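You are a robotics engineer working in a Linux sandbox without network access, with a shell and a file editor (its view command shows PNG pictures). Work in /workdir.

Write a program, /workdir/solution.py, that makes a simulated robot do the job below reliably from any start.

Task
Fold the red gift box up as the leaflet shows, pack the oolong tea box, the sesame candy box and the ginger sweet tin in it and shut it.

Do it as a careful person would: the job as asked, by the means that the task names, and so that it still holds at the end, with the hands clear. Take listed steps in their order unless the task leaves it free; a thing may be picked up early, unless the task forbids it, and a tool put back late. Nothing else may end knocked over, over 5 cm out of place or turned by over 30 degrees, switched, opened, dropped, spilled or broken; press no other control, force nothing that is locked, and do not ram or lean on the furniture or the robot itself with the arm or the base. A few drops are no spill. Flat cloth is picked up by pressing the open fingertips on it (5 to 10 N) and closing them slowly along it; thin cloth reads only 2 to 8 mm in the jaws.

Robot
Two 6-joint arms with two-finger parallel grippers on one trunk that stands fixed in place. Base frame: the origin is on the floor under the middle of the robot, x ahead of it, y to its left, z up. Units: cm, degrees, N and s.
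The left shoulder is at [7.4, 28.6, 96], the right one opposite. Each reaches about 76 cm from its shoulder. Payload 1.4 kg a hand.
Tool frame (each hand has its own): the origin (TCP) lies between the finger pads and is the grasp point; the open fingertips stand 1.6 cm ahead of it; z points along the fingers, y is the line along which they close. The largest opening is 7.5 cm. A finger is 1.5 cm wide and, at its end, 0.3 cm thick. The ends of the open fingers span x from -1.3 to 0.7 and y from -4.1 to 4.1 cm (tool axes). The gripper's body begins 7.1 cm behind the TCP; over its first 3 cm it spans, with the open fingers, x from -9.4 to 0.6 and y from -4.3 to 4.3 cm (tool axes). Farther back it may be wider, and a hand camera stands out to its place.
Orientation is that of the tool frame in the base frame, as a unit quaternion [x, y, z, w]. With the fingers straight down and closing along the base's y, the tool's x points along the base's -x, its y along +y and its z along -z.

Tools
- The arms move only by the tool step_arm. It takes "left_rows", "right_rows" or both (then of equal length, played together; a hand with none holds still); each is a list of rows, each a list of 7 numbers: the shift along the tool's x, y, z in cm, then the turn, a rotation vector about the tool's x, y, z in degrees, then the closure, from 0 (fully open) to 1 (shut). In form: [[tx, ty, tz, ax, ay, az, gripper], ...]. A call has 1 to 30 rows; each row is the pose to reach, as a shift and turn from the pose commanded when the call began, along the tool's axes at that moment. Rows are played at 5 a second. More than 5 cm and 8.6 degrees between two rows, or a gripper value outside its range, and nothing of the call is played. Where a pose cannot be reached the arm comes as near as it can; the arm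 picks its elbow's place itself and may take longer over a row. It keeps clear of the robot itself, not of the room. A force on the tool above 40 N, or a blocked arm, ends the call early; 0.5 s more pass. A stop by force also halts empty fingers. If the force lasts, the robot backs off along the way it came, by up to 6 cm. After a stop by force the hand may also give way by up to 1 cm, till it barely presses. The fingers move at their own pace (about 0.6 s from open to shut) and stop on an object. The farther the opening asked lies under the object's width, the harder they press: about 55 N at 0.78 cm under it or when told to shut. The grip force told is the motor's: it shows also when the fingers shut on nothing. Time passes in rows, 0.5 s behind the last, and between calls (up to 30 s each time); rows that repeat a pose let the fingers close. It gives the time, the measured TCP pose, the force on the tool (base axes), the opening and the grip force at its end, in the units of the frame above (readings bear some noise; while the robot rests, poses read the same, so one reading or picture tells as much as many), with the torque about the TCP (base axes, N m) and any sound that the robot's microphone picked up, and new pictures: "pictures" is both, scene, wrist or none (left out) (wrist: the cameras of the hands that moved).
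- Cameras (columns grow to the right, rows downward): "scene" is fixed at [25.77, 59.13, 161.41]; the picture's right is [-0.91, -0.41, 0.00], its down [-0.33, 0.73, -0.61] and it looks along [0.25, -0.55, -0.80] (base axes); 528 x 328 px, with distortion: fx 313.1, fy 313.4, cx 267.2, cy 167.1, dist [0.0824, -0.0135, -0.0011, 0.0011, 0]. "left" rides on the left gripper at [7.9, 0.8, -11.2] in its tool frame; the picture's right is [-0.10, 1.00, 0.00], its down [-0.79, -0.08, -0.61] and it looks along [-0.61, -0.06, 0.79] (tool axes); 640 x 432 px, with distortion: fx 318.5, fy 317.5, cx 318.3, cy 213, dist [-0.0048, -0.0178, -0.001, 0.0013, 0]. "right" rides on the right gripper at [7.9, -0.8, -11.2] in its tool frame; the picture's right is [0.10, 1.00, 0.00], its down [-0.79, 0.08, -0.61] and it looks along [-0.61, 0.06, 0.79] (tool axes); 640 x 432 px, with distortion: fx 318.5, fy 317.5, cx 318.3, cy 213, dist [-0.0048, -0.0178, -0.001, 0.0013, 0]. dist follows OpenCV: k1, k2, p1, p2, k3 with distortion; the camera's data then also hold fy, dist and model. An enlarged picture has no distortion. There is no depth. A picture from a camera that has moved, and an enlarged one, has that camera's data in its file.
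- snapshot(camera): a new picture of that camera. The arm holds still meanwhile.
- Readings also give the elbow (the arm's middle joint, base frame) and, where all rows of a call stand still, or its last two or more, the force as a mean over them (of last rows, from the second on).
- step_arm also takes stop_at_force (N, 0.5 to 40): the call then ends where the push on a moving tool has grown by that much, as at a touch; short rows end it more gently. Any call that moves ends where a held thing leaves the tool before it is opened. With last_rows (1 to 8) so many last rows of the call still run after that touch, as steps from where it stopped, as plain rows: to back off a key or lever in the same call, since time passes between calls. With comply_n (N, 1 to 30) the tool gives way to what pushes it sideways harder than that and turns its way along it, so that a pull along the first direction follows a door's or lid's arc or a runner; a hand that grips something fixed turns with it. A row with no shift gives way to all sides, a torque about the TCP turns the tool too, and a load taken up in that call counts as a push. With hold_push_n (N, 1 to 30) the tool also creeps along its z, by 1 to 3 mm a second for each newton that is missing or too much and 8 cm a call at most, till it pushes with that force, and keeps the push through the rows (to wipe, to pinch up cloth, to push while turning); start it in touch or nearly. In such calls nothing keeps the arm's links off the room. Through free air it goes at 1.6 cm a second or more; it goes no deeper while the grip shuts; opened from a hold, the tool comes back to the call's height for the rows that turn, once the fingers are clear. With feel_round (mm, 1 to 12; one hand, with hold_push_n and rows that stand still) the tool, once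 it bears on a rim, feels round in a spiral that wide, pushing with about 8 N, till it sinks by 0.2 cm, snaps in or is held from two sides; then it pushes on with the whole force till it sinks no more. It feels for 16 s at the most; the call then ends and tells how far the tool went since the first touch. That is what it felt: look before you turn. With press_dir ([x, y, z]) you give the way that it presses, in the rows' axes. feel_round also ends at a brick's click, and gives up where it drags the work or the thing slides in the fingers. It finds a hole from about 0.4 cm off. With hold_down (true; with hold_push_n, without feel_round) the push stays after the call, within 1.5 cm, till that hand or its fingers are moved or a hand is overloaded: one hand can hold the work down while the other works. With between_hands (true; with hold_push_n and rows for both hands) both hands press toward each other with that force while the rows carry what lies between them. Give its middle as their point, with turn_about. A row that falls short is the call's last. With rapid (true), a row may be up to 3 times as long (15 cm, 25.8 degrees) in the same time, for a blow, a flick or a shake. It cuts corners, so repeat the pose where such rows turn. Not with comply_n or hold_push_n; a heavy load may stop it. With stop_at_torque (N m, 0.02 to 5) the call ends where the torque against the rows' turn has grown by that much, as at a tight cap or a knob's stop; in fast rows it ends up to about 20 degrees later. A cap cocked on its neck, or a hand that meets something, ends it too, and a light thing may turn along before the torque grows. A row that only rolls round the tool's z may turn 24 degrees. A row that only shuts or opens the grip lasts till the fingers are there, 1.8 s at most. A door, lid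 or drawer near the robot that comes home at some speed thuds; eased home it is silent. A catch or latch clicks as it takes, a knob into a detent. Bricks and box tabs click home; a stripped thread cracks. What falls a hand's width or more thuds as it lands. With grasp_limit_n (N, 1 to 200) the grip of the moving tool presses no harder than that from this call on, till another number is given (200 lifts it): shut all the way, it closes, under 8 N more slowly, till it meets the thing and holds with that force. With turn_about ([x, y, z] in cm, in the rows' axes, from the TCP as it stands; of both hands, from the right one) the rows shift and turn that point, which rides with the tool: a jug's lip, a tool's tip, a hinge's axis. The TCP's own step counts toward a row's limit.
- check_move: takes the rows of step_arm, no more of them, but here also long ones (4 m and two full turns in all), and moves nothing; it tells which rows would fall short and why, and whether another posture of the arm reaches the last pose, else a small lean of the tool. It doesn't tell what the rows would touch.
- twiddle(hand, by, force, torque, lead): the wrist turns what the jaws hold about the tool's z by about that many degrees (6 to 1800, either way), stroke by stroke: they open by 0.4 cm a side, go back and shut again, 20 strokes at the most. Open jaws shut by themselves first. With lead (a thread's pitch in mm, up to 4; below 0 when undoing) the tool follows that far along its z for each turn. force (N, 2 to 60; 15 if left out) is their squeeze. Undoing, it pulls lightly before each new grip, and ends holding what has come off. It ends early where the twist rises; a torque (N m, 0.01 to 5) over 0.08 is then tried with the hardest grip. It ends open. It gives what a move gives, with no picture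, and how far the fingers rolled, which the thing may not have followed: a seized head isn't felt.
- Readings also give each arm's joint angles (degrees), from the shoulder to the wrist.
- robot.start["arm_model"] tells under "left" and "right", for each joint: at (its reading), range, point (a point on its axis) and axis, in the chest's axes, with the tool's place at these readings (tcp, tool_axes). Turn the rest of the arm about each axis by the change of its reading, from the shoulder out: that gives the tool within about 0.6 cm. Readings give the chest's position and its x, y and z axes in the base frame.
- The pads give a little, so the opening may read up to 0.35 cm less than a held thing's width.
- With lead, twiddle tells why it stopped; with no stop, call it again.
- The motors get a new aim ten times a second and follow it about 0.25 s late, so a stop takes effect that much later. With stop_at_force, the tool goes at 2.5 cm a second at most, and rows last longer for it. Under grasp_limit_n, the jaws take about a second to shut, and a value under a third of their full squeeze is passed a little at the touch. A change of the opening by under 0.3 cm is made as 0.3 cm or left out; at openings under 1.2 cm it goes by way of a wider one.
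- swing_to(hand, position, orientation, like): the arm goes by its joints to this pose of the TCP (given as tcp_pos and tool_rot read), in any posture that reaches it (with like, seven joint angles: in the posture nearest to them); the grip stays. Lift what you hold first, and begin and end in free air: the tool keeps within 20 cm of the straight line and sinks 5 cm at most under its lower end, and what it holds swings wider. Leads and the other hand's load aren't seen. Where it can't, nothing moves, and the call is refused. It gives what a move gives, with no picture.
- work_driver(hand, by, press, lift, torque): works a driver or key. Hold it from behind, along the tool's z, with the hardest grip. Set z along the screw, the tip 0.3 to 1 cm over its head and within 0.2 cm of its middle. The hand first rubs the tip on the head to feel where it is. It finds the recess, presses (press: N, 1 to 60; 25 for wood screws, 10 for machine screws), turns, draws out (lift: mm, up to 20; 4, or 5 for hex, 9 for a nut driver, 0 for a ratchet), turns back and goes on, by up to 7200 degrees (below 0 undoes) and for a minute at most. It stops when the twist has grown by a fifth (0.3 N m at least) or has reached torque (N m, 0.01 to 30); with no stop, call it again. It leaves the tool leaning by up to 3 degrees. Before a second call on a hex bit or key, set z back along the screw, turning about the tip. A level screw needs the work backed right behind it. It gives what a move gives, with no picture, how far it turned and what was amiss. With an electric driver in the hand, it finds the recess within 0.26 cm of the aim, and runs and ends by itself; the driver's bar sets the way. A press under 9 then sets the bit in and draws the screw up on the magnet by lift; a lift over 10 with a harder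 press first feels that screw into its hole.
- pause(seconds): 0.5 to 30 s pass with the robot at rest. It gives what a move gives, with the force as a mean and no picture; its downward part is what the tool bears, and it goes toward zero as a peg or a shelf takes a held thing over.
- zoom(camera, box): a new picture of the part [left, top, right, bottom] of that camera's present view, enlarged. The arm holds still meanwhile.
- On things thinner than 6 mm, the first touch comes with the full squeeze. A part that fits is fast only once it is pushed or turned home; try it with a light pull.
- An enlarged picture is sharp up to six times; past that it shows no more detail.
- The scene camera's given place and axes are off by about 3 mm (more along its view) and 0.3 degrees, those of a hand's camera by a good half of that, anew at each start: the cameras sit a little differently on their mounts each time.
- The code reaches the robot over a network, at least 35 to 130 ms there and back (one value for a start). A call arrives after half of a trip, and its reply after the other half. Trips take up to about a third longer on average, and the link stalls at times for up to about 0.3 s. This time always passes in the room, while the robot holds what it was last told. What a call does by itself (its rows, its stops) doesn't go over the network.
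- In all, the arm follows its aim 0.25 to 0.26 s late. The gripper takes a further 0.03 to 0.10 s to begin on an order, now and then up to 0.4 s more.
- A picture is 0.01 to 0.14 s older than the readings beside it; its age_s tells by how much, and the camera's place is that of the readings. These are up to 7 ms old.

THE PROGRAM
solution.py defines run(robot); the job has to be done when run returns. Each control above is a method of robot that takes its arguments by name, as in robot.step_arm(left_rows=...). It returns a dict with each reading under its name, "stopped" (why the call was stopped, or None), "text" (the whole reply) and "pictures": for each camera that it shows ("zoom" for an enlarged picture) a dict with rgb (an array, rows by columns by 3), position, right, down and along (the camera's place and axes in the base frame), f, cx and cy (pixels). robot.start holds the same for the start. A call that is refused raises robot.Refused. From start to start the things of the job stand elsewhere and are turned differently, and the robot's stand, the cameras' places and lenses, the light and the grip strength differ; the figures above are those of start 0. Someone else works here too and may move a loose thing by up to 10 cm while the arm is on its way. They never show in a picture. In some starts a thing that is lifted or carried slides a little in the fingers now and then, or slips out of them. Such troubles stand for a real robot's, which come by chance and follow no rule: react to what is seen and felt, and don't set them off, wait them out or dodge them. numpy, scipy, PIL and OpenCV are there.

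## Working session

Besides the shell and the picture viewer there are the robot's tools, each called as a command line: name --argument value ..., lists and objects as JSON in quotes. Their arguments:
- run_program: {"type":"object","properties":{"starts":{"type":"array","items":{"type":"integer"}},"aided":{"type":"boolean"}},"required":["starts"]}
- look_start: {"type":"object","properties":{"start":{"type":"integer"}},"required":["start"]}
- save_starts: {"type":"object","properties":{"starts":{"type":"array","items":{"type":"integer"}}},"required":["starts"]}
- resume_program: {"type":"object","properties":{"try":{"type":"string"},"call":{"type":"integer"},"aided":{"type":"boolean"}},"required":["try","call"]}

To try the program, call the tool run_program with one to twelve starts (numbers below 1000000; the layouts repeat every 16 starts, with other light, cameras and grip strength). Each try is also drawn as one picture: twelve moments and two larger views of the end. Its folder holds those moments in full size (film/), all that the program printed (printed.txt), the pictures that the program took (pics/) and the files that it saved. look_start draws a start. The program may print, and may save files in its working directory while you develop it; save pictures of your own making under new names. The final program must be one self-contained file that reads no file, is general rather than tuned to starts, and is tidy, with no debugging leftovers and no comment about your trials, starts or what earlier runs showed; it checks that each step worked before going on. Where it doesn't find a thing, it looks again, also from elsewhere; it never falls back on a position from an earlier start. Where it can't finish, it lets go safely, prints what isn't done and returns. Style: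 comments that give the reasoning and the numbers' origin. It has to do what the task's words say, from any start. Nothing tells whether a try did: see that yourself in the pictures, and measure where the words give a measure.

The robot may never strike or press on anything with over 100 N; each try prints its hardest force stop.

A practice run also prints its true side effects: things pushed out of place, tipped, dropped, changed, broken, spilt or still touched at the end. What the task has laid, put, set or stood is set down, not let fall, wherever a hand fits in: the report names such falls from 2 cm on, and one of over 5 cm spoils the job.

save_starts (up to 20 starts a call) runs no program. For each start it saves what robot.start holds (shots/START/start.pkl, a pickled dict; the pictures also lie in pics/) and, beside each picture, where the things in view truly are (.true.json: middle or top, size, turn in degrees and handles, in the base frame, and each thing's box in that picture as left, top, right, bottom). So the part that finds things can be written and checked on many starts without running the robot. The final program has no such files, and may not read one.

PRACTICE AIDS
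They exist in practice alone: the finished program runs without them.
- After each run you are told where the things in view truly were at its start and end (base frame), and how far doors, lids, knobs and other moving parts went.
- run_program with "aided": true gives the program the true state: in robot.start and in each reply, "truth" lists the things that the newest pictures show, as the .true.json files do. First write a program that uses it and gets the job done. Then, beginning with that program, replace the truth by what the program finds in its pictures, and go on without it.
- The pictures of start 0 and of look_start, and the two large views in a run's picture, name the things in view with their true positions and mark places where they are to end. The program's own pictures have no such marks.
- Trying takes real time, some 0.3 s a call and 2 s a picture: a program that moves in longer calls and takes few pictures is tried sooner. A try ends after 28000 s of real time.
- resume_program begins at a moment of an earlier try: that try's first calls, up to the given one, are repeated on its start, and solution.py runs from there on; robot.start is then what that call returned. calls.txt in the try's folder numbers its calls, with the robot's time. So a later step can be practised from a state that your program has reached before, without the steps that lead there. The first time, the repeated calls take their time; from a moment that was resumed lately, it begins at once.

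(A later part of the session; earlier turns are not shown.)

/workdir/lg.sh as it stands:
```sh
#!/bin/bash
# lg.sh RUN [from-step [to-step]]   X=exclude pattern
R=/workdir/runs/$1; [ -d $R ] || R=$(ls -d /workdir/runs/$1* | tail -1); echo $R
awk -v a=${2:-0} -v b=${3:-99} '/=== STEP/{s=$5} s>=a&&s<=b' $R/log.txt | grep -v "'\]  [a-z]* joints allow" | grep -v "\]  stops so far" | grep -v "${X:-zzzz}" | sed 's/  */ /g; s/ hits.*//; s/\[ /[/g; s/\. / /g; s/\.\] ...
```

```bash
cd /workdir && for s in 32 33 34 35 36 37 38 39 41 43 44 47; do echo == $s; N=999 W=230 ./lg.sh 079_start$s 4 | grep "see raise_side:1857\|see roll_side\|see end_wall\|see lift_side:1806\|  !\|! \|REFUSED\|MISS\|see click" | sed 's/\[[^]]*\] err \[[^]]*\]//; s/see //; s/:[0-9]* / /' | tr '\n' ';' | sed 's/Rwalltop/t/g; s/Router/o/g; s/Rinner/i/g; s/  */ /g' | cut -c1-700; echo; done
```

```text
== 32
313 lift_side o=0(-0) t=5(1) i=42(47);346 raise_side o=12(12) t=8(10) i=105(102);351 end_wall o=0(-0) t=7(0) i=48(55);384 raise_side o=11(11) t=7(9) i=107(104);389 end_wall o=1(0) t=7(0) i=51(58);422 raise_side o=10(10) t=7(9) i=109(107);427 end_wall o=1(0) t=6(0) i=54(61);460 raise_side o=9(9) t=7(8) i=107(105);465 end_wall o=1(0) t=6(1) i=55(61);498 raise_side o=9(9) t=7(9) i=109(107);503 end_wall o=1(0) t=6(0) i=55(62);

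== 33
467 lift_side o=-1(-0) t=5(1) i=42(46);500 raise_side o=13(13) t=7(10) i=106(104);505 end_wall o=-1(~13) t=6(0) i=51(56);538 raise_side o=11(12) t=7(10) i=111(108);543 end_wall o=-0(0) t=7(0) i=55(61);576 raise_side o=9(10) t=9(9) i=111(111);581 end_wall o=-1(-0) t=8(0) i=56(63);614 raise_side o=10(10) t=7(8) i=109(109);619 end_wall o=0(0) t=5(0) i=60(63);652 raise_side o=10(10) t=8(9) i=113(112);657 end_wall o=-0(-0) t=6(0) i=60(64);

== 34
461 lift_side o=-0(0) t=5(-2) i=4(9);487 lift_side o=4(14) t=4(2) i=26(13);487 MISS lift_side o 4(14) i 26(13);519 raise_side o=56(54) t=10(5) i=165(16);519 MISS raise_side i 165(16);536 roll_side front=88(85) Rbackear=90(127) Rfrontear=98(122) o=91(92) t=13(63) i=131(38);536 MISS roll_side Rbackear 90(127) Rfrontear 98(122) i 131(38);541 end_wall Rbackear=127(90) Rfrontear=122(98) o=71(69) t=61(42) i=33(20);541 MISS end_wall Rbackear 127(90) Rfrontear 122(98) i 33(20);545 MISS regrasp_side o 68(52);558 roll_side Rfrontear=98(89) o=89(88) t=13(86) i=81(63);558 MISS roll_side Rfrontear 98(89) i 81(63);561 ! click_side ['r'] stopped in row 2 (right hand): the held thing left the tool; the comm

== 35
352 lift_side o=-1(0) t=5(-0) i=25(30);384 raise_side o=54(53) t=3(6) i=44(41);400 roll_side tilt 2 o=88(90) t=12(14) i=124(123);423 end_wall tilt 3 o=53(~52) t=12(32) i=96(78);439 roll_side tilt 1 o=79(80) t=13(34) i=107(89);460 end_wall tilt 2 o=54(~52) t=12(39) i=102(77);476 roll_side Rbackear=92(111) o=89(87) t=13(30) i=135(91);476 MISS roll_side Rbackear 92(111) i 135(91);486 ! click_side ['r'] stopped in row 7 (right hand): the held thing left the tool; the commanded pose is now the measured one stopped in row 7 (right hand): the held thing left the tool; the commanded pose is now the measur;489 ! click_side ['r'] stopped in row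 10 (right hand): the arm was blocked; the commanded pose 

== 36
364 lift_side o=-1(-0) t=5(3) i=45(46);397 raise_side o=11(11) t=8(13) i=112(107);402 end_wall o=0(~11) t=8(2) i=52(58);435 raise_side o=9(9) t=9(12) i=115(111);440 end_wall o=1(0) t=7(3) i=58(62);473 raise_side o=8(9) t=9(11) i=115(112);478 end_wall o=0(0) t=7(2) i=60(64);511 raise_side o=8(9) t=8(11) i=115(111);516 end_wall o=-1(0) t=9(3) i=167(65);516 MISS end_wall i 167(65);535 raise_side o=8(8) t=9(10) i=114(111);540 end_wall o=1(0) t=8(3) i=59(65);

== 37
436 lift_side o=-1(-0) t=5(6) i=32(30);469 raise_side o=40(39) t=9(18) i=66(57);486 roll_side o=88(88) t=13(16) i=130(121);489 ! click_side ['r'] stopped in row 3 (right hand): the held thing left the tool; the commanded pose is now the measured one stopped in row 3 (right hand): the held thing left the tool; the commanded pose is now the measur;500 ! click_side ['r'] stopped in row 10 (right hand): the arm was blocked; the commanded pose is now the measured one stopped in row 10 (right hand): the arm was blocked; the commanded pose is now the measured one;509 end_wall o=53(52) t=13(37) i=102(79);524 roll_side Rbackear=93(133) Rfrontear=90(136) o=63(62) t=12(35) i=104(83);524 MISS roll_side 

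== 38
396 lift_side o=0(-0) t=5(1) i=46(50);429 raise_side o=10(10) t=8(10) i=115(112);434 end_wall o=0(~10) t=7(-0) i=52(58);467 raise_side o=9(9) t=8(9) i=117(114);472 end_wall o=1(0) t=7(0) i=56(64);505 raise_side o=-2(-0) t=11(0) i=78(65);505 MISS raise_side i 78(65);510 end_wall o=1(~-0) t=1(0) i=62(64);543 raise_side o=9(8) t=8(8) i=115(114);548 end_wall o=0(0) t=5(0) i=58(66);581 raise_side o=8(8) t=8(8) i=116(115);586 end_wall o=0(0) t=6(0) i=58(66);

== 39
424 lift_side o=-1(-0) t=5(1) i=44(47);456 raise_side o=12(12) t=3(10) i=116(106);461 end_wall o=0(0) t=2(0) i=56(57);494 raise_side o=10(10) t=8(9) i=116(114);499 end_wall o=-0(-0) t=5(0) i=58(63);518 raise_side o=9(9) t=8(9) i=115(114);523 end_wall o=-0(0) t=6(0) i=59(65);542 raise_side o=10(10) t=8(8) i=115(113);547 end_wall o=-0(-0) t=5(0) i=60(65);566 raise_side o=9(9) t=8(8) i=115(114);571 end_wall o=-0(-0) t=6(0) i=60(66);

== 41
429 lift_side Rfrontear=98(94) o=-1(0) t=5(9) i=29(23);462 raise_side Rfrontear=98(94) o=53(52) t=6(14) i=35(28);479 roll_side Rfrontear=98(93) o=108(88) t=13(91) i=126(42);479 MISS roll_side o 108(88);482 ! click_side ['r'] stopped in row 2 (right hand): the held thing left the tool; the commanded pose is now the measured one stopped in row 2 (right hand): the held thing left the tool; the commanded pose is now the measur;504 end_wall Rfrontear=93(89) o=52(~52) t=89(58) i=10(43);520 roll_side o=107(88) t=13(84) i=170(69);520 MISS roll_side o 107(88) i 170(69);543 end_wall o=52(~52) t=82(58) i=24(49);558 roll_side o=107(88) t=13(77) i=171(73);558 MISS roll_side o 107(88) i 171(73);581 end_wa

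== 43
441 lift_side o=-1(-0) t=5(1) i=45(46);473 raise_side o=12(12) t=8(11) i=110(107);478 end_wall o=-1(-0) t=7(0) i=54(58);511 raise_side o=11(12) t=9(9) i=110(108);516 end_wall o=-1(0) t=7(0) i=57(61);549 raise_side o=11(11) t=9(9) i=111(110);554 end_wall o=-2(-0) t=7(0) i=59(63);587 raise_side o=10(10) t=8(8) i=110(109);592 end_wall o=-1(0) t=7(1) i=60(63);625 raise_side o=9(9) t=9(8) i=112(111);630 end_wall o=-1(0) t=7(0) i=61(64);

== 44
422 lift_side Lfrontear=1(-3) o=0(-0) t=4(6) i=31(30);455 raise_side Lfrontear=1(-3) o=54(52) t=9(10) i=38(37);472 roll_side Lfrontear=1(-3) Rbackear=96(92) o=88(89) t=12(27) i=125(108);486 ! click_side ['r'] stopped in row 10 (right hand): the arm was blocked; the commanded pose is now the measured one stopped in row 10 (right hand): the arm was blocked; the commanded pose is now the measured one;495 end_wall o=53(52) t=12(38) i=103(78);510 roll_side front=89(85) Rbackear=96(141) Rfrontear=91(137) o=64(62) t=13(43) i=102(74);510 MISS roll_side Rbackear 96(141) Rfrontear 91(137);515 end_wall Rbackear=141(97) Rfrontear=137(92) o=52(52) t=43(40) i=74(76);515 MISS end_wall Rbackear 141(97) Rfro

== 47
309 lift_side Rfrontear=98(94) o=-1(-0) t=5(1) i=45(47);342 raise_side Rfrontear=98(94) o=9(9) t=8(10) i=118(115);347 end_wall Rfrontear=98(94) o=-2(0) t=8(0) i=63(61);380 raise_side Rfrontear=98(94) o=7(8) t=8(9) i=117(115);385 end_wall Rfrontear=98(94) o=-2(-0) t=9(0) i=65(65);418 raise_side Rfrontear=98(94) o=6(7) t=9(9) i=117(117);423 end_wall Rfrontear=98(94) o=-1(0) t=9(0) i=67(67);456 raise_side Rfrontear=98(94) o=6(7) t=8(8) i=117(116);461 end_wall Rfrontear=98(94) o=-1(0) t=8(1) i=67(67);494 raise_side Rfrontear=98(94) o=6(7) t=8(8) i=117(116);499 end_wall Rfrontear=98(94) o=-1(0) t=8(0) i=68(68);
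```

```bash
cd /workdir && for s in 44 37; do N=999 W=190 ./lg.sh 079_start$s 4 | awk '/raise_side:1853/&&!a{a=1} a' | head -62 | sed 's/stopped in row/stop row/; s/the commanded pose.*//'; done
```

```text
437  go raise_side:1853 r tip [25.7 -1.8 4.1] goal [25.2 -2.2 4.1] F [-0.2 -3.5 1.6] w 0.00
440  see raise_side:1853 [41.1 24.6 -85.9] err [-0.1 0.1 -0.2] Lfrontear=1(-3)
441  go raise_side:1854 r tip [24.4 -2.1 3 ] goal [24.3 -2 2.8] F [1.1 -3.2 1.5] w 0.00
442  go raise_side:1854 r tip [22.8 -2 2.1] goal [22.6 -2 2.1] F [1.7 -3.2 1.8] w 0.00
443  go raise_side:1855 r tip [20.5 -1.8 3.8] goal [20.9 -2 3.6] F [1.3 -0.3 -1.8] w 0.00
444  go raise_side:1855 r tip [19.1 -1.7 4.4] goal [19.8 -2 3.9] F [0.2 2.7 -1.7] w 0.00
445  go raise_side:1855 r tip [18.6 -1.9 4.2] goal [18.9 -2 3.9] F [1.3 1.5 -1.1] w 0.00
446  go raise_side:1855 r tip [18 -2.1 3.6] goal [18.1 -2 3.7] F [2.8 1.1 -0.9] w 0.00
447  go raise_side:1855 r tip [17.8 -2.2 4.1] goal [17.6 -2 4.6] F [0.4 1.7 -2.7] w 0.00
448  go raise_side:1855 r tip [17.3 -2.2 4.9] goal [16.9 -2 5.7] F [2.3 0.6 -1.9] w 0.00
449  go raise_side:1855 r tip [16.5 -2.2 5.7] goal [15.9 -2 6.6] F [2 0.7 -1.4] w 0.00
450  go raise_side:1855 r tip [15.4 -2.3 6.8] goal [14.8 -2 7.4] F [3.2 0.6 0.8] w 0.00
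451  go raise_side:1855 r tip [13.8 -2.3 7.6] goal [13.6 -2 8 ] F [3.3 -0.8 0.2] w 0.00
455  see raise_side:1857 [41.1 24.5 -85.9] err [-0.1 0.1 -0.2] Lfrontear=1(-3) Router=54(52) Rwalltop=9(10) Rinner=38(37)
455  learn raise_side:1857 right
456  go raise_side:1860 r tip [15.2 -1.3 7.7] goal [16.2 -1 6.6] F [-0.5 0.8 0.5] w 6.67
457  go raise_side:1861 r tip [14.9 -1.4 7.5] goal [15 -1 7.1] F [2.1 -0.7 -0.3] w 6.94
458  go raise_side:1861 r tip [13.5 -1.3 7.6] goal [13.7 -1 7.3] F [1.8 -1.6 2.2] w 7.34
459  go raise_side:1861 r tip [12.2 -1 7.4] goal [12.3 -0.7 7.2] F [1.7 -3 2.4] w 7.37
460  go raise_side:1861 r tip [11.5 -1 6.7] goal [10.8 -0.5 6.9] F [5.3 -4.9 4.2] w 7.34
461  go roll_side:1885 r tip [9.7 0.3 6.6] goal [9.6 -0.5 6.7] F [1.9 -1.6 3.1] w 5.72
462  go roll_side:1885 r tip [9.7 0.2 6.3] goal [9.1 -0.4 6.3] F [0.1 -0.2 3.5] w 5.02
463  go roll_side:1885 r tip [9.3 0 5.7] goal [8.8 -0.3 5.8] F [2 -1.7 2.7] w 4.35
464  go stand:1303 l tip [-4.6 -6.6 3.5] goal [-3.3 -5.8 3.6] F [-3.6 -4.8 8.6] w 0.24
465  go stand:1303 l tip [-4.2 -6.2 3.6] goal [-3.3 -5.5 3.6] F [-2 -4.1 7.5] w 0.24
466  go press:1298 l tip [-4.3 -6.2 3.5] goal [-3.3 -5.5 3.6] F [-4.6 -5 19.9] w 0.24
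467  go roll_side:1885 r tip [9.3 -0.2 5.2] goal [8.9 -0.2 5.2] F [4.9 -1.7 1.5] w 4.05
468  go roll_side:1885 r tip [9.2 -0 4.9] goal [9.1 -0 4.6] F [5.7 -2.7 1.4] w 3.65
472  see roll_side:1887 [41.4 24.1 -86.8] err [-0.1 0.1 -0.1] Lfrontear=1(-3) Rbackear=96(92) Router=88(89) Rwalltop=12(27) Rinner=125(108)
472  learn roll_side:1887 right
473  go click_side:1902 r tip [8.7 0.9 4.3] goal [8.9 1.5 3.7] F [5.4 -4 2.8] w 3.27
474  go click_side:1902 r tip [8.8 1.4 4.1] goal [8.9 1.5 3.7] F [4.6 -5.2 3.1] w 3.29
475  go click_side:1902 r tip [9.3 2.6 3.8] goal [9.5 2.6 3.5] F [-0.4 -1.8 2.5] w 2.05
476  go click_side:1902 r tip [9.3 2.7 3.7] goal [9.5 2.6 3.5] F [0.9 -2.8 3.5] w 2.05
477  go click_side:1905 r tip [9.4 2.6 3.7] goal [9.9 2.6 3.3] F [-1.3 -0.7 1.1] w 1.89
478  go click_side:1905 r tip [9.4 2.6 3.7] goal [9.9 2.6 3.3] F [-1.4 -1.2 1.8] w 1.89
479  go click_side:1905 r tip [9.4 2.6 3.7] goal [9.9 2.6 3.3] F [-1.9 0.1 1.3] w 1.89
480  go click_side:1905 r tip [9.4 2.6 3.7] goal [9.9 2.6 3.3] F [-2.1 -1 1.3] w 1.86
481  go click_side:1911 r tip [9.6 2.2 2.3] goal [9.9 2.6 2 ] F [-0.6 -1.3 14.2] w 1.27
482  go click_side:1911 r tip [9.9 1.9 1.8] goal [9.9 2.6 2 ] F [-1.8 -2.4 22.1] w 0.92
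483  go click_side:1911 r tip [10 1.7 1.3] goal [9.9 2.6 2 ] F [-0.5 -2.1 26.5] w 0.92
484  go click_side:1911 r tip [9.9 1.7 1.5] goal [9.9 2.6 2 ] F [-2.8 -0.6 25.6] w 1.22
485  go click_side:1911 r tip [10 1.6 0.9] goal [9.9 2.6 2 ] F [-3 -2 28.4] w 1.22
486  ! click_side:1911 ['r'] stop row 10 (right hand): the arm was blocked; 
487  go click_side:1911 r tip [9.6 2.4 2.7] goal [9.9 2.6 2 ] F [5.9 -2 3.2] w 1.24
488  go click_side:1917 r tip [9.8 2.5 2.6] goal [10 2.6 2.5] F [-2 0.1 4.9] w 1.24
489  go click_side:1918 r tip [9.5 2.5 2.7] goal [10 2.6 3 ] F [2.8 -1.2 2.9] w 3.54
490  go click_side:1919 r tip [10.6 -4.3 9.5] goal [10 -4 12] F [4.7 -1.7 -0.4] w 3.54
491  go end_wall:1964 r tip [10.5 -8.7 15.1] goal [10.4 -8.5 17.1] F [-4.3 2.4 -0.7] w 3.54
495  see end_wall:1965 [41.8 23.4 -87.8] err [-0.1 0.2 -0.1] Router=53(52) Rwalltop=12(38) Rinner=103(78)
496  go regrasp_side:1869 r tip [14.5 -1.3 8.1] goal [12.7 -1.1 11 ] F [-1.9 1 -0.1] w 5.05
499  see regrasp_side:1869 [41.8 23.4 -87.9] err [-0.1 0.1 -0.2] Rbackear=96(89) Rwalltop=12(38) Rinner=103(78)
500  go regrasp_side:1870 r tip [14 -1.2 6.1] goal [14.1 -0.8 7 ] F [0.4 -0.6 4.9] w 5.72
501  go regrasp_side:1870 r tip [12.9 -1.6 6.3] goal [13.1 -0.9 5.8] F [5.2 -3.4 12.1] w 3.35
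502  go regrasp_side:1870 r tip [12.6 -1.4 6.6] goal [12.1 -0.8 6.2] F [10.5 -8.8 12.2] w 3.32
503  go regrasp_side:1870 r tip [12.1 -0 6.8] goal [11 -0.6 6.2] F [10.1 -8 12.2] w 3.32
504  go regrasp_side:1870 r tip [11.5 -0.2 7 ] goal [9.8 -0.4 6 ] F [14 -10.5 16.7] w 3.29
505  go regrasp_side:1870 r tip [10.1 1.1 7.1] goal [8.7 -0.3 5.7] F [11.3 -8.2 18.4] w 3.16
506  go roll_side:1885 r tip [9.5 1.2 7.1] goal [9.1 -0 4.6] F [8 -5.9 20.7] w 3.67
510  see roll_side:1887 [43.3 24.4 -82.7] err [0 0.1 0 ] front=89(85) Rbackear=96(141) Rfrontear=91(137) Router=64(62) Rwalltop=13(43) Rinner=102(74)
510  MISS roll_side:1887 Rbackear 96(141) Rfrontear 91(137)
511  go end_wall:1964 r tip [10.2 -6.4 12.7] goal [10.1 -6.1 14.8] F [-5.4 3.4 -0.7] w 3.75
451  go raise_side:1853 r tip [25.6 -1.8 3.8] goal [26 -3.1 4.6] F [-1.4 -0.8 1.5] w 0.00
454  see raise_side:1853 [43.3 23.3 -85.9] err [0.1 -0.1 0.7]
455  go raise_side:1854 r tip [24.3 -2 2.8] goal [24.3 -2 2.6] F [0.9 -1.2 0.3] w 0.00
456  go raise_side:1854 r tip [22.6 -2 1.9] goal [22.6 -2 1.9] F [0.5 -0.5 1.6] w 0.00
457  go raise_side:1855 r tip [20.4 -2 3.7] goal [20.9 -2 3.4] F [1.7 2.3 -0.8] w 0.00
458  go raise_side:1855 r tip [19.3 -1.7 4.3] goal [19.9 -2 3.7] F [0.4 2.3 -1.6] w 0.00
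459  go raise_side:1855 r tip [18.7 -1.9 3.9] goal [18.9 -2 3.7] F [0.6 1.4 -1 ] w 0.00
460  go raise_side:1855 r tip [18 -2 3.5] goal [18.2 -2 3.5] F [0 4.5 -2.9] w 0.00
461  go raise_side:1855 r tip [17.7 -2 4.1] goal [17.6 -2 4.6] F [2.2 1.9 -1.9] w 0.00
462  go raise_side:1855 r tip [17.2 -2.2 5 ] goal [16.9 -2 5.7] F [0.1 3.6 -2.8] w 0.00
463  go raise_side:1855 r tip [16.5 -2.3 5.9] goal [15.9 -2 6.6] F [1.7 1.2 -1.6] w 0.00
464  go raise_side:1855 r tip [15.5 -2.3 6.7] goal [14.8 -2 7.4] F [4.4 0.5 0.5] w 0.00
465  go raise_side:1855 r tip [14.1 -2.3 7.4] goal [13.6 -2 8 ] F [4.1 -0.4 -0.4] w 0.00
469  see raise_side:1857 [43.2 23.3 -86 ] err [0.1 -0.2 0.6] Router=40(39) Rwalltop=9(18) Rinner=66(57)
469  learn raise_side:1857 right
470  go raise_side:1860 r tip [14.7 -1.2 8.1] goal [16.2 -1 6.6] F [0.2 0.6 1 ] w 6.59
471  go raise_side:1861 r tip [14.2 -1.3 8 ] goal [15 -1 7.1] F [1.9 -1.3 1.9] w 6.98
472  go raise_side:1861 r tip [13.4 -1.3 7.7] goal [13.7 -1 7.3] F [2.3 -3.1 1.9] w 7.39
473  go raise_side:1861 r tip [12 -1.2 7.2] goal [12.3 -0.7 7.2] F [3.3 -3.5 3.3] w 7.39
474  go raise_side:1861 r tip [11 -0.9 6.7] goal [10.8 -0.5 6.9] F [2 -2.7 3.7] w 7.39
475  go roll_side:1885 r tip [10.8 0.4 6.1] goal [9.6 -0.5 6.7] F [2.8 -2.4 3.3] w 5.70
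476  go roll_side:1885 r tip [10.1 0.4 6.2] goal [9.1 -0.4 6.3] F [1.1 -2 2 ] w 5.02
477  go roll_side:1885 r tip [9.4 0.2 6.1] goal [8.8 -0.3 5.8] F [4.7 -2.5 4.4] w 4.32
478  go stand:1303 l tip [-6 -6.9 3.4] goal [-4.5 -5.8 3.6] F [-2 -4.4 6.2] w 0.22
479  go stand:1303 l tip [-5.5 -6.3 3.5] goal [-4.5 -5.5 3.6] F [-1.8 -4.6 6.6] w 0.22
480  go press:1298 l tip [-5.5 -6.3 3.4] goal [-4.5 -5.5 3.6] F [-3.6 -5 16.3] w 0.22
481  go roll_side:1885 r tip [9.6 0 5.2] goal [8.9 -0.2 5.2] F [2.5 -1.7 2.3] w 4.03
482  go roll_side:1885 r tip [9.8 0.1 4.9] goal [9.1 -0 4.6] F [0.1 -0 2.3] w 3.65
486  see roll_side:1887 [43.5 22.5 -87.4] err [0.1 -0.2 0.2] Router=88(88) Rwalltop=13(16) Rinner=130(121)
486  learn roll_side:1887 right
487  go click_side:1902 r tip [8.8 1.1 4.4] goal [8.9 1.5 3.7] F [4 -3.2 4.6] w 3.30
488  go click_side:1902 r tip [8.8 1.2 4.3] goal [8.9 1.5 3.7] F [4.9 -3.2 3.9] w 3.30
489  ! click_side:1902 ['r'] stop row 3 (right hand): the held thing left the tool; 
490  go click_side:1902 r tip [9.3 2.4 4.1] goal [9.5 2.6 3.5] F [-0.9 -0.8 0.6] w 2.08
491  go click_side:1902 r tip [9.3 2.9 3.9] goal [9.5 2.6 3.5] F [4.7 -5.5 6.6] w 2.11
492  go click_side:1905 r tip [9.4 2.8 4 ] goal [9.9 2.6 3.3] F [0 -1.6 2 ] w 2.08
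493  go click_side:1905 r tip [9.4 2.8 4 ] goal [9.9 2.6 3.3] F [0.3 -2.2 3.1] w 2.08
494  go click_side:1905 r tip [9.4 2.8 4 ] goal [9.9 2.6 3.3] F [0.7 -0.8 2.5] w 2.08
495  go click_side:1905 r tip [9.4 2.8 4 ] goal [9.9 2.6 3.3] F [0.8 -1.7 2.8] w 2.08
496  go click_side:1911 r tip [9.6 2.5 2.4] goal [9.9 2.6 2 ] F [1.9 -2.9 16.5] w 1.54
497  go click_side:1911 r tip [9.8 2.3 2 ] goal [9.9 2.6 2 ] F [0.4 -2.9 22 ] w 1.18
498  go click_side:1911 r tip [10.1 2 1.4] goal [9.9 2.6 2 ] F [-1.1 -1.7 25.8] w 0.96
499  go click_side:1911 r tip [10 2 1.4] goal [9.9 2.6 2 ] F [-1.8 -1.5 25.2] w 1.22
500  ! click_side:1911 ['r'] stop row 10 (right hand): the arm was blocked; 
501  go click_side:1911 r tip [9.8 2.7 2.8] goal [9.9 2.6 2 ] F [2.2 -2.6 4.2] w 1.25
502  go click_side:1917 r tip [9.9 2.7 2.6] goal [10 2.6 2.5] F [3.8 -2.5 4.4] w 1.25
503  go click_side:1918 r tip [9.2 2.8 2.7] goal [10 2.6 3 ] F [1.7 -1.4 1.3] w 3.55
504  go click_side:1919 r tip [10.4 -4.1 9.9] goal [10 -4 12] F [-5 1.7 0.2] w 3.55
505  go end_wall:1964 r tip [10.4 -8.4 15.4] goal [10.3 -8.3 17.5] F [1.1 -0.1 -1.5] w 3.55
509  see end_wall:1965 [44.1 22.3 -87.7] err [0 -0.2 0.8] Router=53(52) Rwalltop=13(37) Rinner=102(79)
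510  go regrasp_side:1869 r tip [14.5 -1.3 8.1] goal [13.7 -1.9 11.2] F [-2.1 2.8 0.6] w 5.06
513  see regrasp_side:1869 [44.2 22.3 -87.7] err [0.1 -0.2 0.9] Rbackear=93(90) Rwalltop=13(37) Rinner=103(79)
514  go regrasp_side:1870 r tip [14.1 -1.3 5.9] goal [14.1 -0.8 7 ] F [2 -3.4 1.6] w 5.73
515  go regrasp_side:1870 r tip [13.2 -1.5 6 ] goal [13.1 -0.9 5.8] F [6.1 -3.7 9.2] w 3.65
516  go regrasp_side:1870 r tip [13 -1.2 6.2] goal [12.1 -0.8 6.2] F [7.8 -6.1 9.2] w 3.33
517  go regrasp_side:1870 r tip [12.4 -0.3 6.4] goal [11 -0.6 6.2] F [9.2 -6.6 11.2] w 3.30
518  go regrasp_side:1870 r tip [11.4 0 6.7] goal [9.8 -0.4 6 ] F [8.3 -6.5 16.4] w 3.33
519  go regrasp_side:1870 r tip [9.9 0.4 6.9] goal [8.7 -0.3 5.7] F [10 -7.6 14.6] w 3.01
520  go roll_side:1885 r tip [9.3 0.5 6.8] goal [9.1 -0 4.6] F [10.4 -9.4 19.3] w 3.78
524  see roll_side:1887 [45.2 22.9 -84.5] err [-0 -0.2 0.1] Rbackear=93(133) Rfrontear=90(136) Router=63(62) Rwalltop=12(35) Rinner=104(83)
524  MISS roll_side:1887 Rbackear 93(133) Rfrontear 90(136)
524  learn roll_side:1887 right
```

```bash
cd /workdir && cat dev.py | head -150; ls runs/079_start44 runs/079_start44/film | head -40
```

```text
# ================= practice appendix (MODE='truth'|'vision', RESUME=(run,step index), STOP=step index)
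import pickle,sys,os,time,copy,traceback
MODE=globals().get('MODE','vision');RESUME=globals().get('RESUME');STOP=globals().get('STOP',99);FILM=globals().get('FILM',0)
np.set_printoptions(precision=1,suppress=True,linewidth=200)
LOG=open('log.txt','w');REC=open('rec.pkl','wb');TRUTH={};LASTPIC=[0];CLOCK=[0,0]
def log(*a):print('%4d %6.1f'%(CLOCK[1],CLOCK[0]),*a,file=LOG,flush=True)
def short(k):return k.replace('left ','L').replace('right ','R').replace(' wall','').replace(' ','')
def where(skip=('<genexpr>','go','move','track','play','see','look','approach','travel','<lambda>','measure','park','call','back_off','wait','where','<listcomp>','<dictcomp>')):
    f=sys._getframe(1)
    while f.f_code.co_name in skip or f.f_code.co_name.startswith('d_'):f=f.f_back
    return f'{f.f_code.co_name}:{f.f_lineno}'
class Spy:
    def __init__(s,r):s.r=r;s.start=r.start;s.Refused=r.Refused;s.note(r.start)
    def note(s,r):
        CLOCK[0]=r.get('t',CLOCK[0])
        for t in r.get('truth') or []:TRUTH[t['name'].replace('red gift box ','')]=dict(t,t=CLOCK[0],n=CLOCK[1])
    def __getattr__(s,k):
        def call(**kw):
            try:r=getattr(s.r,k)(**kw)
            except s.Refused as e:log('REFUSED',where(),k,str(e)[:300]);raise
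            CLOCK[1]+=1;s.note(r)
            extra=[l for l in r['text'].split('\n') if l.strip() and not re.match(r'(t:|left_|right_|chest|scene|left:|right:|zoom|truth|It is shown|pic|left joints allow|right joints allow|stops so far)',l)]
            if k=='step_arm' and (r['stopped'] or extra):log('  !',where(),[h[0] for h in kw if 'rows' in h],r['stopped'] or '',' | '.join(extra)[:230])
            return r
        return call
def true_box(b):
    t=TRUTH['red gift box'];return Box([*t['centre'][:2],b.box.place[2]+wrap(t['yaw']-b.box.place[2])],{k:TRUTH[k]['now'] if k in TRUTH else b.box.angles[k] for k in HINGES})
def meta(v):return dict({k:x for k,x in v.picture.items() if k!='rgb'},hash=int(v.picture['rgb'].sum(dtype=np.int64)),shape=v.picture['rgb'].shape,pivot=v.pivot,prior=v.prior,doubt=v.doubt,gains=v.gains)
_vi=View.__init__
def d_vi(s,picture,gains,*a,**k):_vi(s,picture,gains,*a,**k);s.gains=gains
View.__init__=d_vi
_follow=follow;BOT=[None]
BIAS=[np.zeros(3)]
def follow(box,views,hinges,moved):
    try:d_follow(box,views,hinges,moved)
    except (Bumped,Stuck):raise
    except Exception:log('DEVBUG',traceback.format_exc()[-700:])
def d_follow(box,views,hinges,moved):
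    b=BOT[0];prior=box.copy();w=where(skip=('follow','see','approach','measure','<lambda>'));T=None
    def old():return [k for k in HINGES if k not in TRUTH or TRUTH[k]['t']<CLOCK[0]-1.5]
    if TRUTH:
        if TRUTH['red gift box']['t']<CLOCK[0]-1.5 or any(k in hinges or abs(prior.angles[k])>3 and k not in LOCKED for k in old()):b.view('scene')
        T=true_box(b)
    stale=old() if T else []
    pickle.dump(dict(kind='box',mode=MODE,n=CLOCK[1],where=w,prior=(prior.place,prior.angles),hinges=hinges,moved=moved,views=[meta(v) for v in views],truth=T and (T.place,T.angles),stale=stale,
                     tilt=T and TRUTH['red gift box'].get('tilt'),q={h:b.joints(h) for h in END},closure=dict(b.closure),offset=copy.deepcopy(b.offset)),REC);REC.flush()
    if MODE=='truth':
        box.place=T.place;box.angles.update({k:T.angles[k] for k in HINGES if k not in stale})
        for v in views[1:]:register(box,v)
    else:_follow(box,views,hinges,moved)
    txt=' '.join('%s=%.0f%s'%(short(k),box.angles[k],'' if MODE=='truth' or not T else '(%s%.0f)'%('~'*(k in stale),T.angles[k]))+'~'*(k in stale and MODE=='truth') for k in HINGES
                 if k in hinges or T and abs(T.angles[k]-box.angles[k])>3.5 and k not in stale or abs(box.angles[k]-prior.angles[k])>3.5)
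    log('see',w,box.place,('err %s'%(box.place-T.place-BIAS[0]) if MODE!='truth' else '')+(' tilt %s'%TRUTH['red gift box'].get('tilt'))*bool(TRUTH['red gift box'].get('tilt')) if T else '',txt,'hits',[v.hits for v in views])
    if MODE=='hybrid':
        e={k:box.angles[k]-T.angles[k] for k in HINGES if k not in stale}
        for h in END:
            if h+' inner wall' in e:e[h+' inner wall']+=e.pop(h+' wall top',0)
        bad=[k for k in e if abs(e[k])>(12 if 'inner' in k or 'tuck' in k or 'top' in k else 8)];far=np.abs((box.place-T.place-BIAS[0])/(1.3,1.3,4)).max()>1
        if bad or far:
            log('MISS',w,'place'*bool(far),*['%s %.0f(%.0f)'%(short(k),box.angles[k],T.angles[k]) for k in bad])
            box.angles.update({k:T.angles[k] for k in HINGES if k not in stale})
            if far:box.place=T.place+BIAS[0]
            for v in views[1:]:v.error=v.prior.copy();register(box,v)
LOCKED=[k for k in HINGES if 'ear' in k or 'top' in k or 'inner' in k or 'outer' in k]
_fb=find_blank
def find_blank(b):
    ok=_fb(b);log('blank',ok,b.box and b.box.place,true_box(b).place if TRUTH and b.box else '','tray',b.tray,'edge',b.edge)
    if MODE=='truth':b.box.place=true_box(b).place
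    elif TRUTH and ok:BIAS[0]=np.clip(b.box.place-true_box(b).place,-1,1)
    return ok
_fi=fit_item
def fit_item(item,view):
    before=item.place.copy();ok=_fi(item,view);t=TRUTH.get(item.name)
    pickle.dump(dict(kind='item',n=CLOCK[1],name=item.name,prior=before,views=[meta(view)],truth=t),REC);REC.flush()
    log('item',where(skip=('fit_item',)),item.name[:6],ok,item.place,'moved',item.place-before,t and (t['centre'],t['yaw'],t.get('tilt')));return ok
_learn=Bot.learn
def d_learn(b,hand,view):
    _learn(b,hand,view);d=view.error-view.prior
    if view.hits<=30 or np.abs(d[:3]).max()>.7:log('  learn',where(),hand,'hits',view.hits,d)
Bot.learn=d_learn
_go=Bot.go
def d_go(b,goals,**kw):
    try:return _go(b,goals,**kw)
    finally:
        if b.box:
            log('    go',where(),*['%s tip %s goal %s F %s w %.2f'%(h[0],b.tip(h),b.box.R.T@(b.goal[h].p+b.goal[h].R@TIP-b.box.origin),b.box.R.T@b.now[h+'_force'],b.width(h)) for h in goals if b.box])
            if TRUTH and FILM and where().split(':')[0] in FILM and CLOCK[0]>LASTPIC[0]+1.5:LASTPIC[0]=CLOCK[0];b.view('scene');log('      ',' '.join('%s=%.0f'%(short(k),x['now']) for k,x in TRUTH.items() if 'now' in x and abs(x['now']-b.box.angles.get(k,0))>2),true_box(b).place,TRUTH['red gift box'].get('tilt'))
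Bot.go=d_go
_bp=Bot.best_place
def d_bp(b,*a):p=_bp(b,*a);log('place',where(),p);return p
Bot.best_place=d_bp
_co=carry_out;STEP=[0]
def carry_out(b,step,*a):
    i=STEP[0];STEP[0]+=1
    if RESUME and i<RESUME[1]:return
    if i>=STOP:raise Stuck('practice stop')
    g=b.grip and {k:(v if k!='box' else (v.place,v.angles)) for k,v in b.grip.__dict__.items() if k!='b'}
    st={k:v for k,v in b.__dict__.items() if k not in('robot','now','arm','box','grip','goal')}
    pickle.dump((st,MODEL[0],b.box and (b.box.place,b.box.angles),g,{h:x.__dict__ for h,x in b.goal.items()},TRUTH,CLOCK),open(f'step{i}.pkl','wb'))
    log('=== STEP',i,step.__name__,*[getattr(x,'name',x) for x in a],'real %.0f'%(time.time()-T0))
    try:_co(b,step,*a)
    except Exception as e:log('FAILED',repr(e)[:200]);raise
_init=Bot.__init__;MODEL=[None];T0=time.time()
def d_init(b,robot):
    BOT[0]=b
    if not RESUME:MODEL[0]={k:robot.start[k] for k in('arm_model','chest position')};return _init(b,robot)
    st,MODEL[0],box,g,goal,tr,ck=pickle.load(open(f'/workdir/runs/{RESUME[0]}/step{RESUME[1]}.pkl','rb'))
    robot.start={**robot.start,**MODEL[0],'pictures':{'scene':st['scene']}};now=dict(robot.start)
    if 'left_tcp_pos' not in now:robot.start.update(robot.r.pause(seconds=.5));robot.start['pictures']={'scene':st['scene']};ck[1]+=1
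    _init(b,robot);b.__dict__.update(st);b.box=box and Box(*box);CLOCK[1]=ck[1]
    if TRUTH or MODE!='vision':
        for k,v in tr.items():TRUTH.setdefault(k,v)
    if g:b.grip=Grip.__new__(Grip);b.grip.__dict__.update(g,b=b,box=Box(*g['box']))
    for h,x in goal.items():b.goal[h]=Goal.__new__(Goal);b.goal[h].__dict__.update(x)
Bot.__init__=d_init
_run=run
def run(robot):
    try:_run(Spy(robot))
    except Exception:log(traceback.format_exc()[-900:]);raise
    log('=== END real %.0f'%(time.time()-T0))
runs/079_start44:
calls.txt
film
film.png
log.txt
pics
printed.txt
rec.pkl
solution.py
step0.pkl
step1.pkl
step2.pkl
step3.pkl
step4.pkl

runs/079_start44/film:
00_0s.png
01_53s.png
02_92s.png
03_187s.png
04_430s.png
05_538s.png
06_595s.png
07_643s.png
08_719s.png
09_753s.png
10_767s.png
11_802s.png
```

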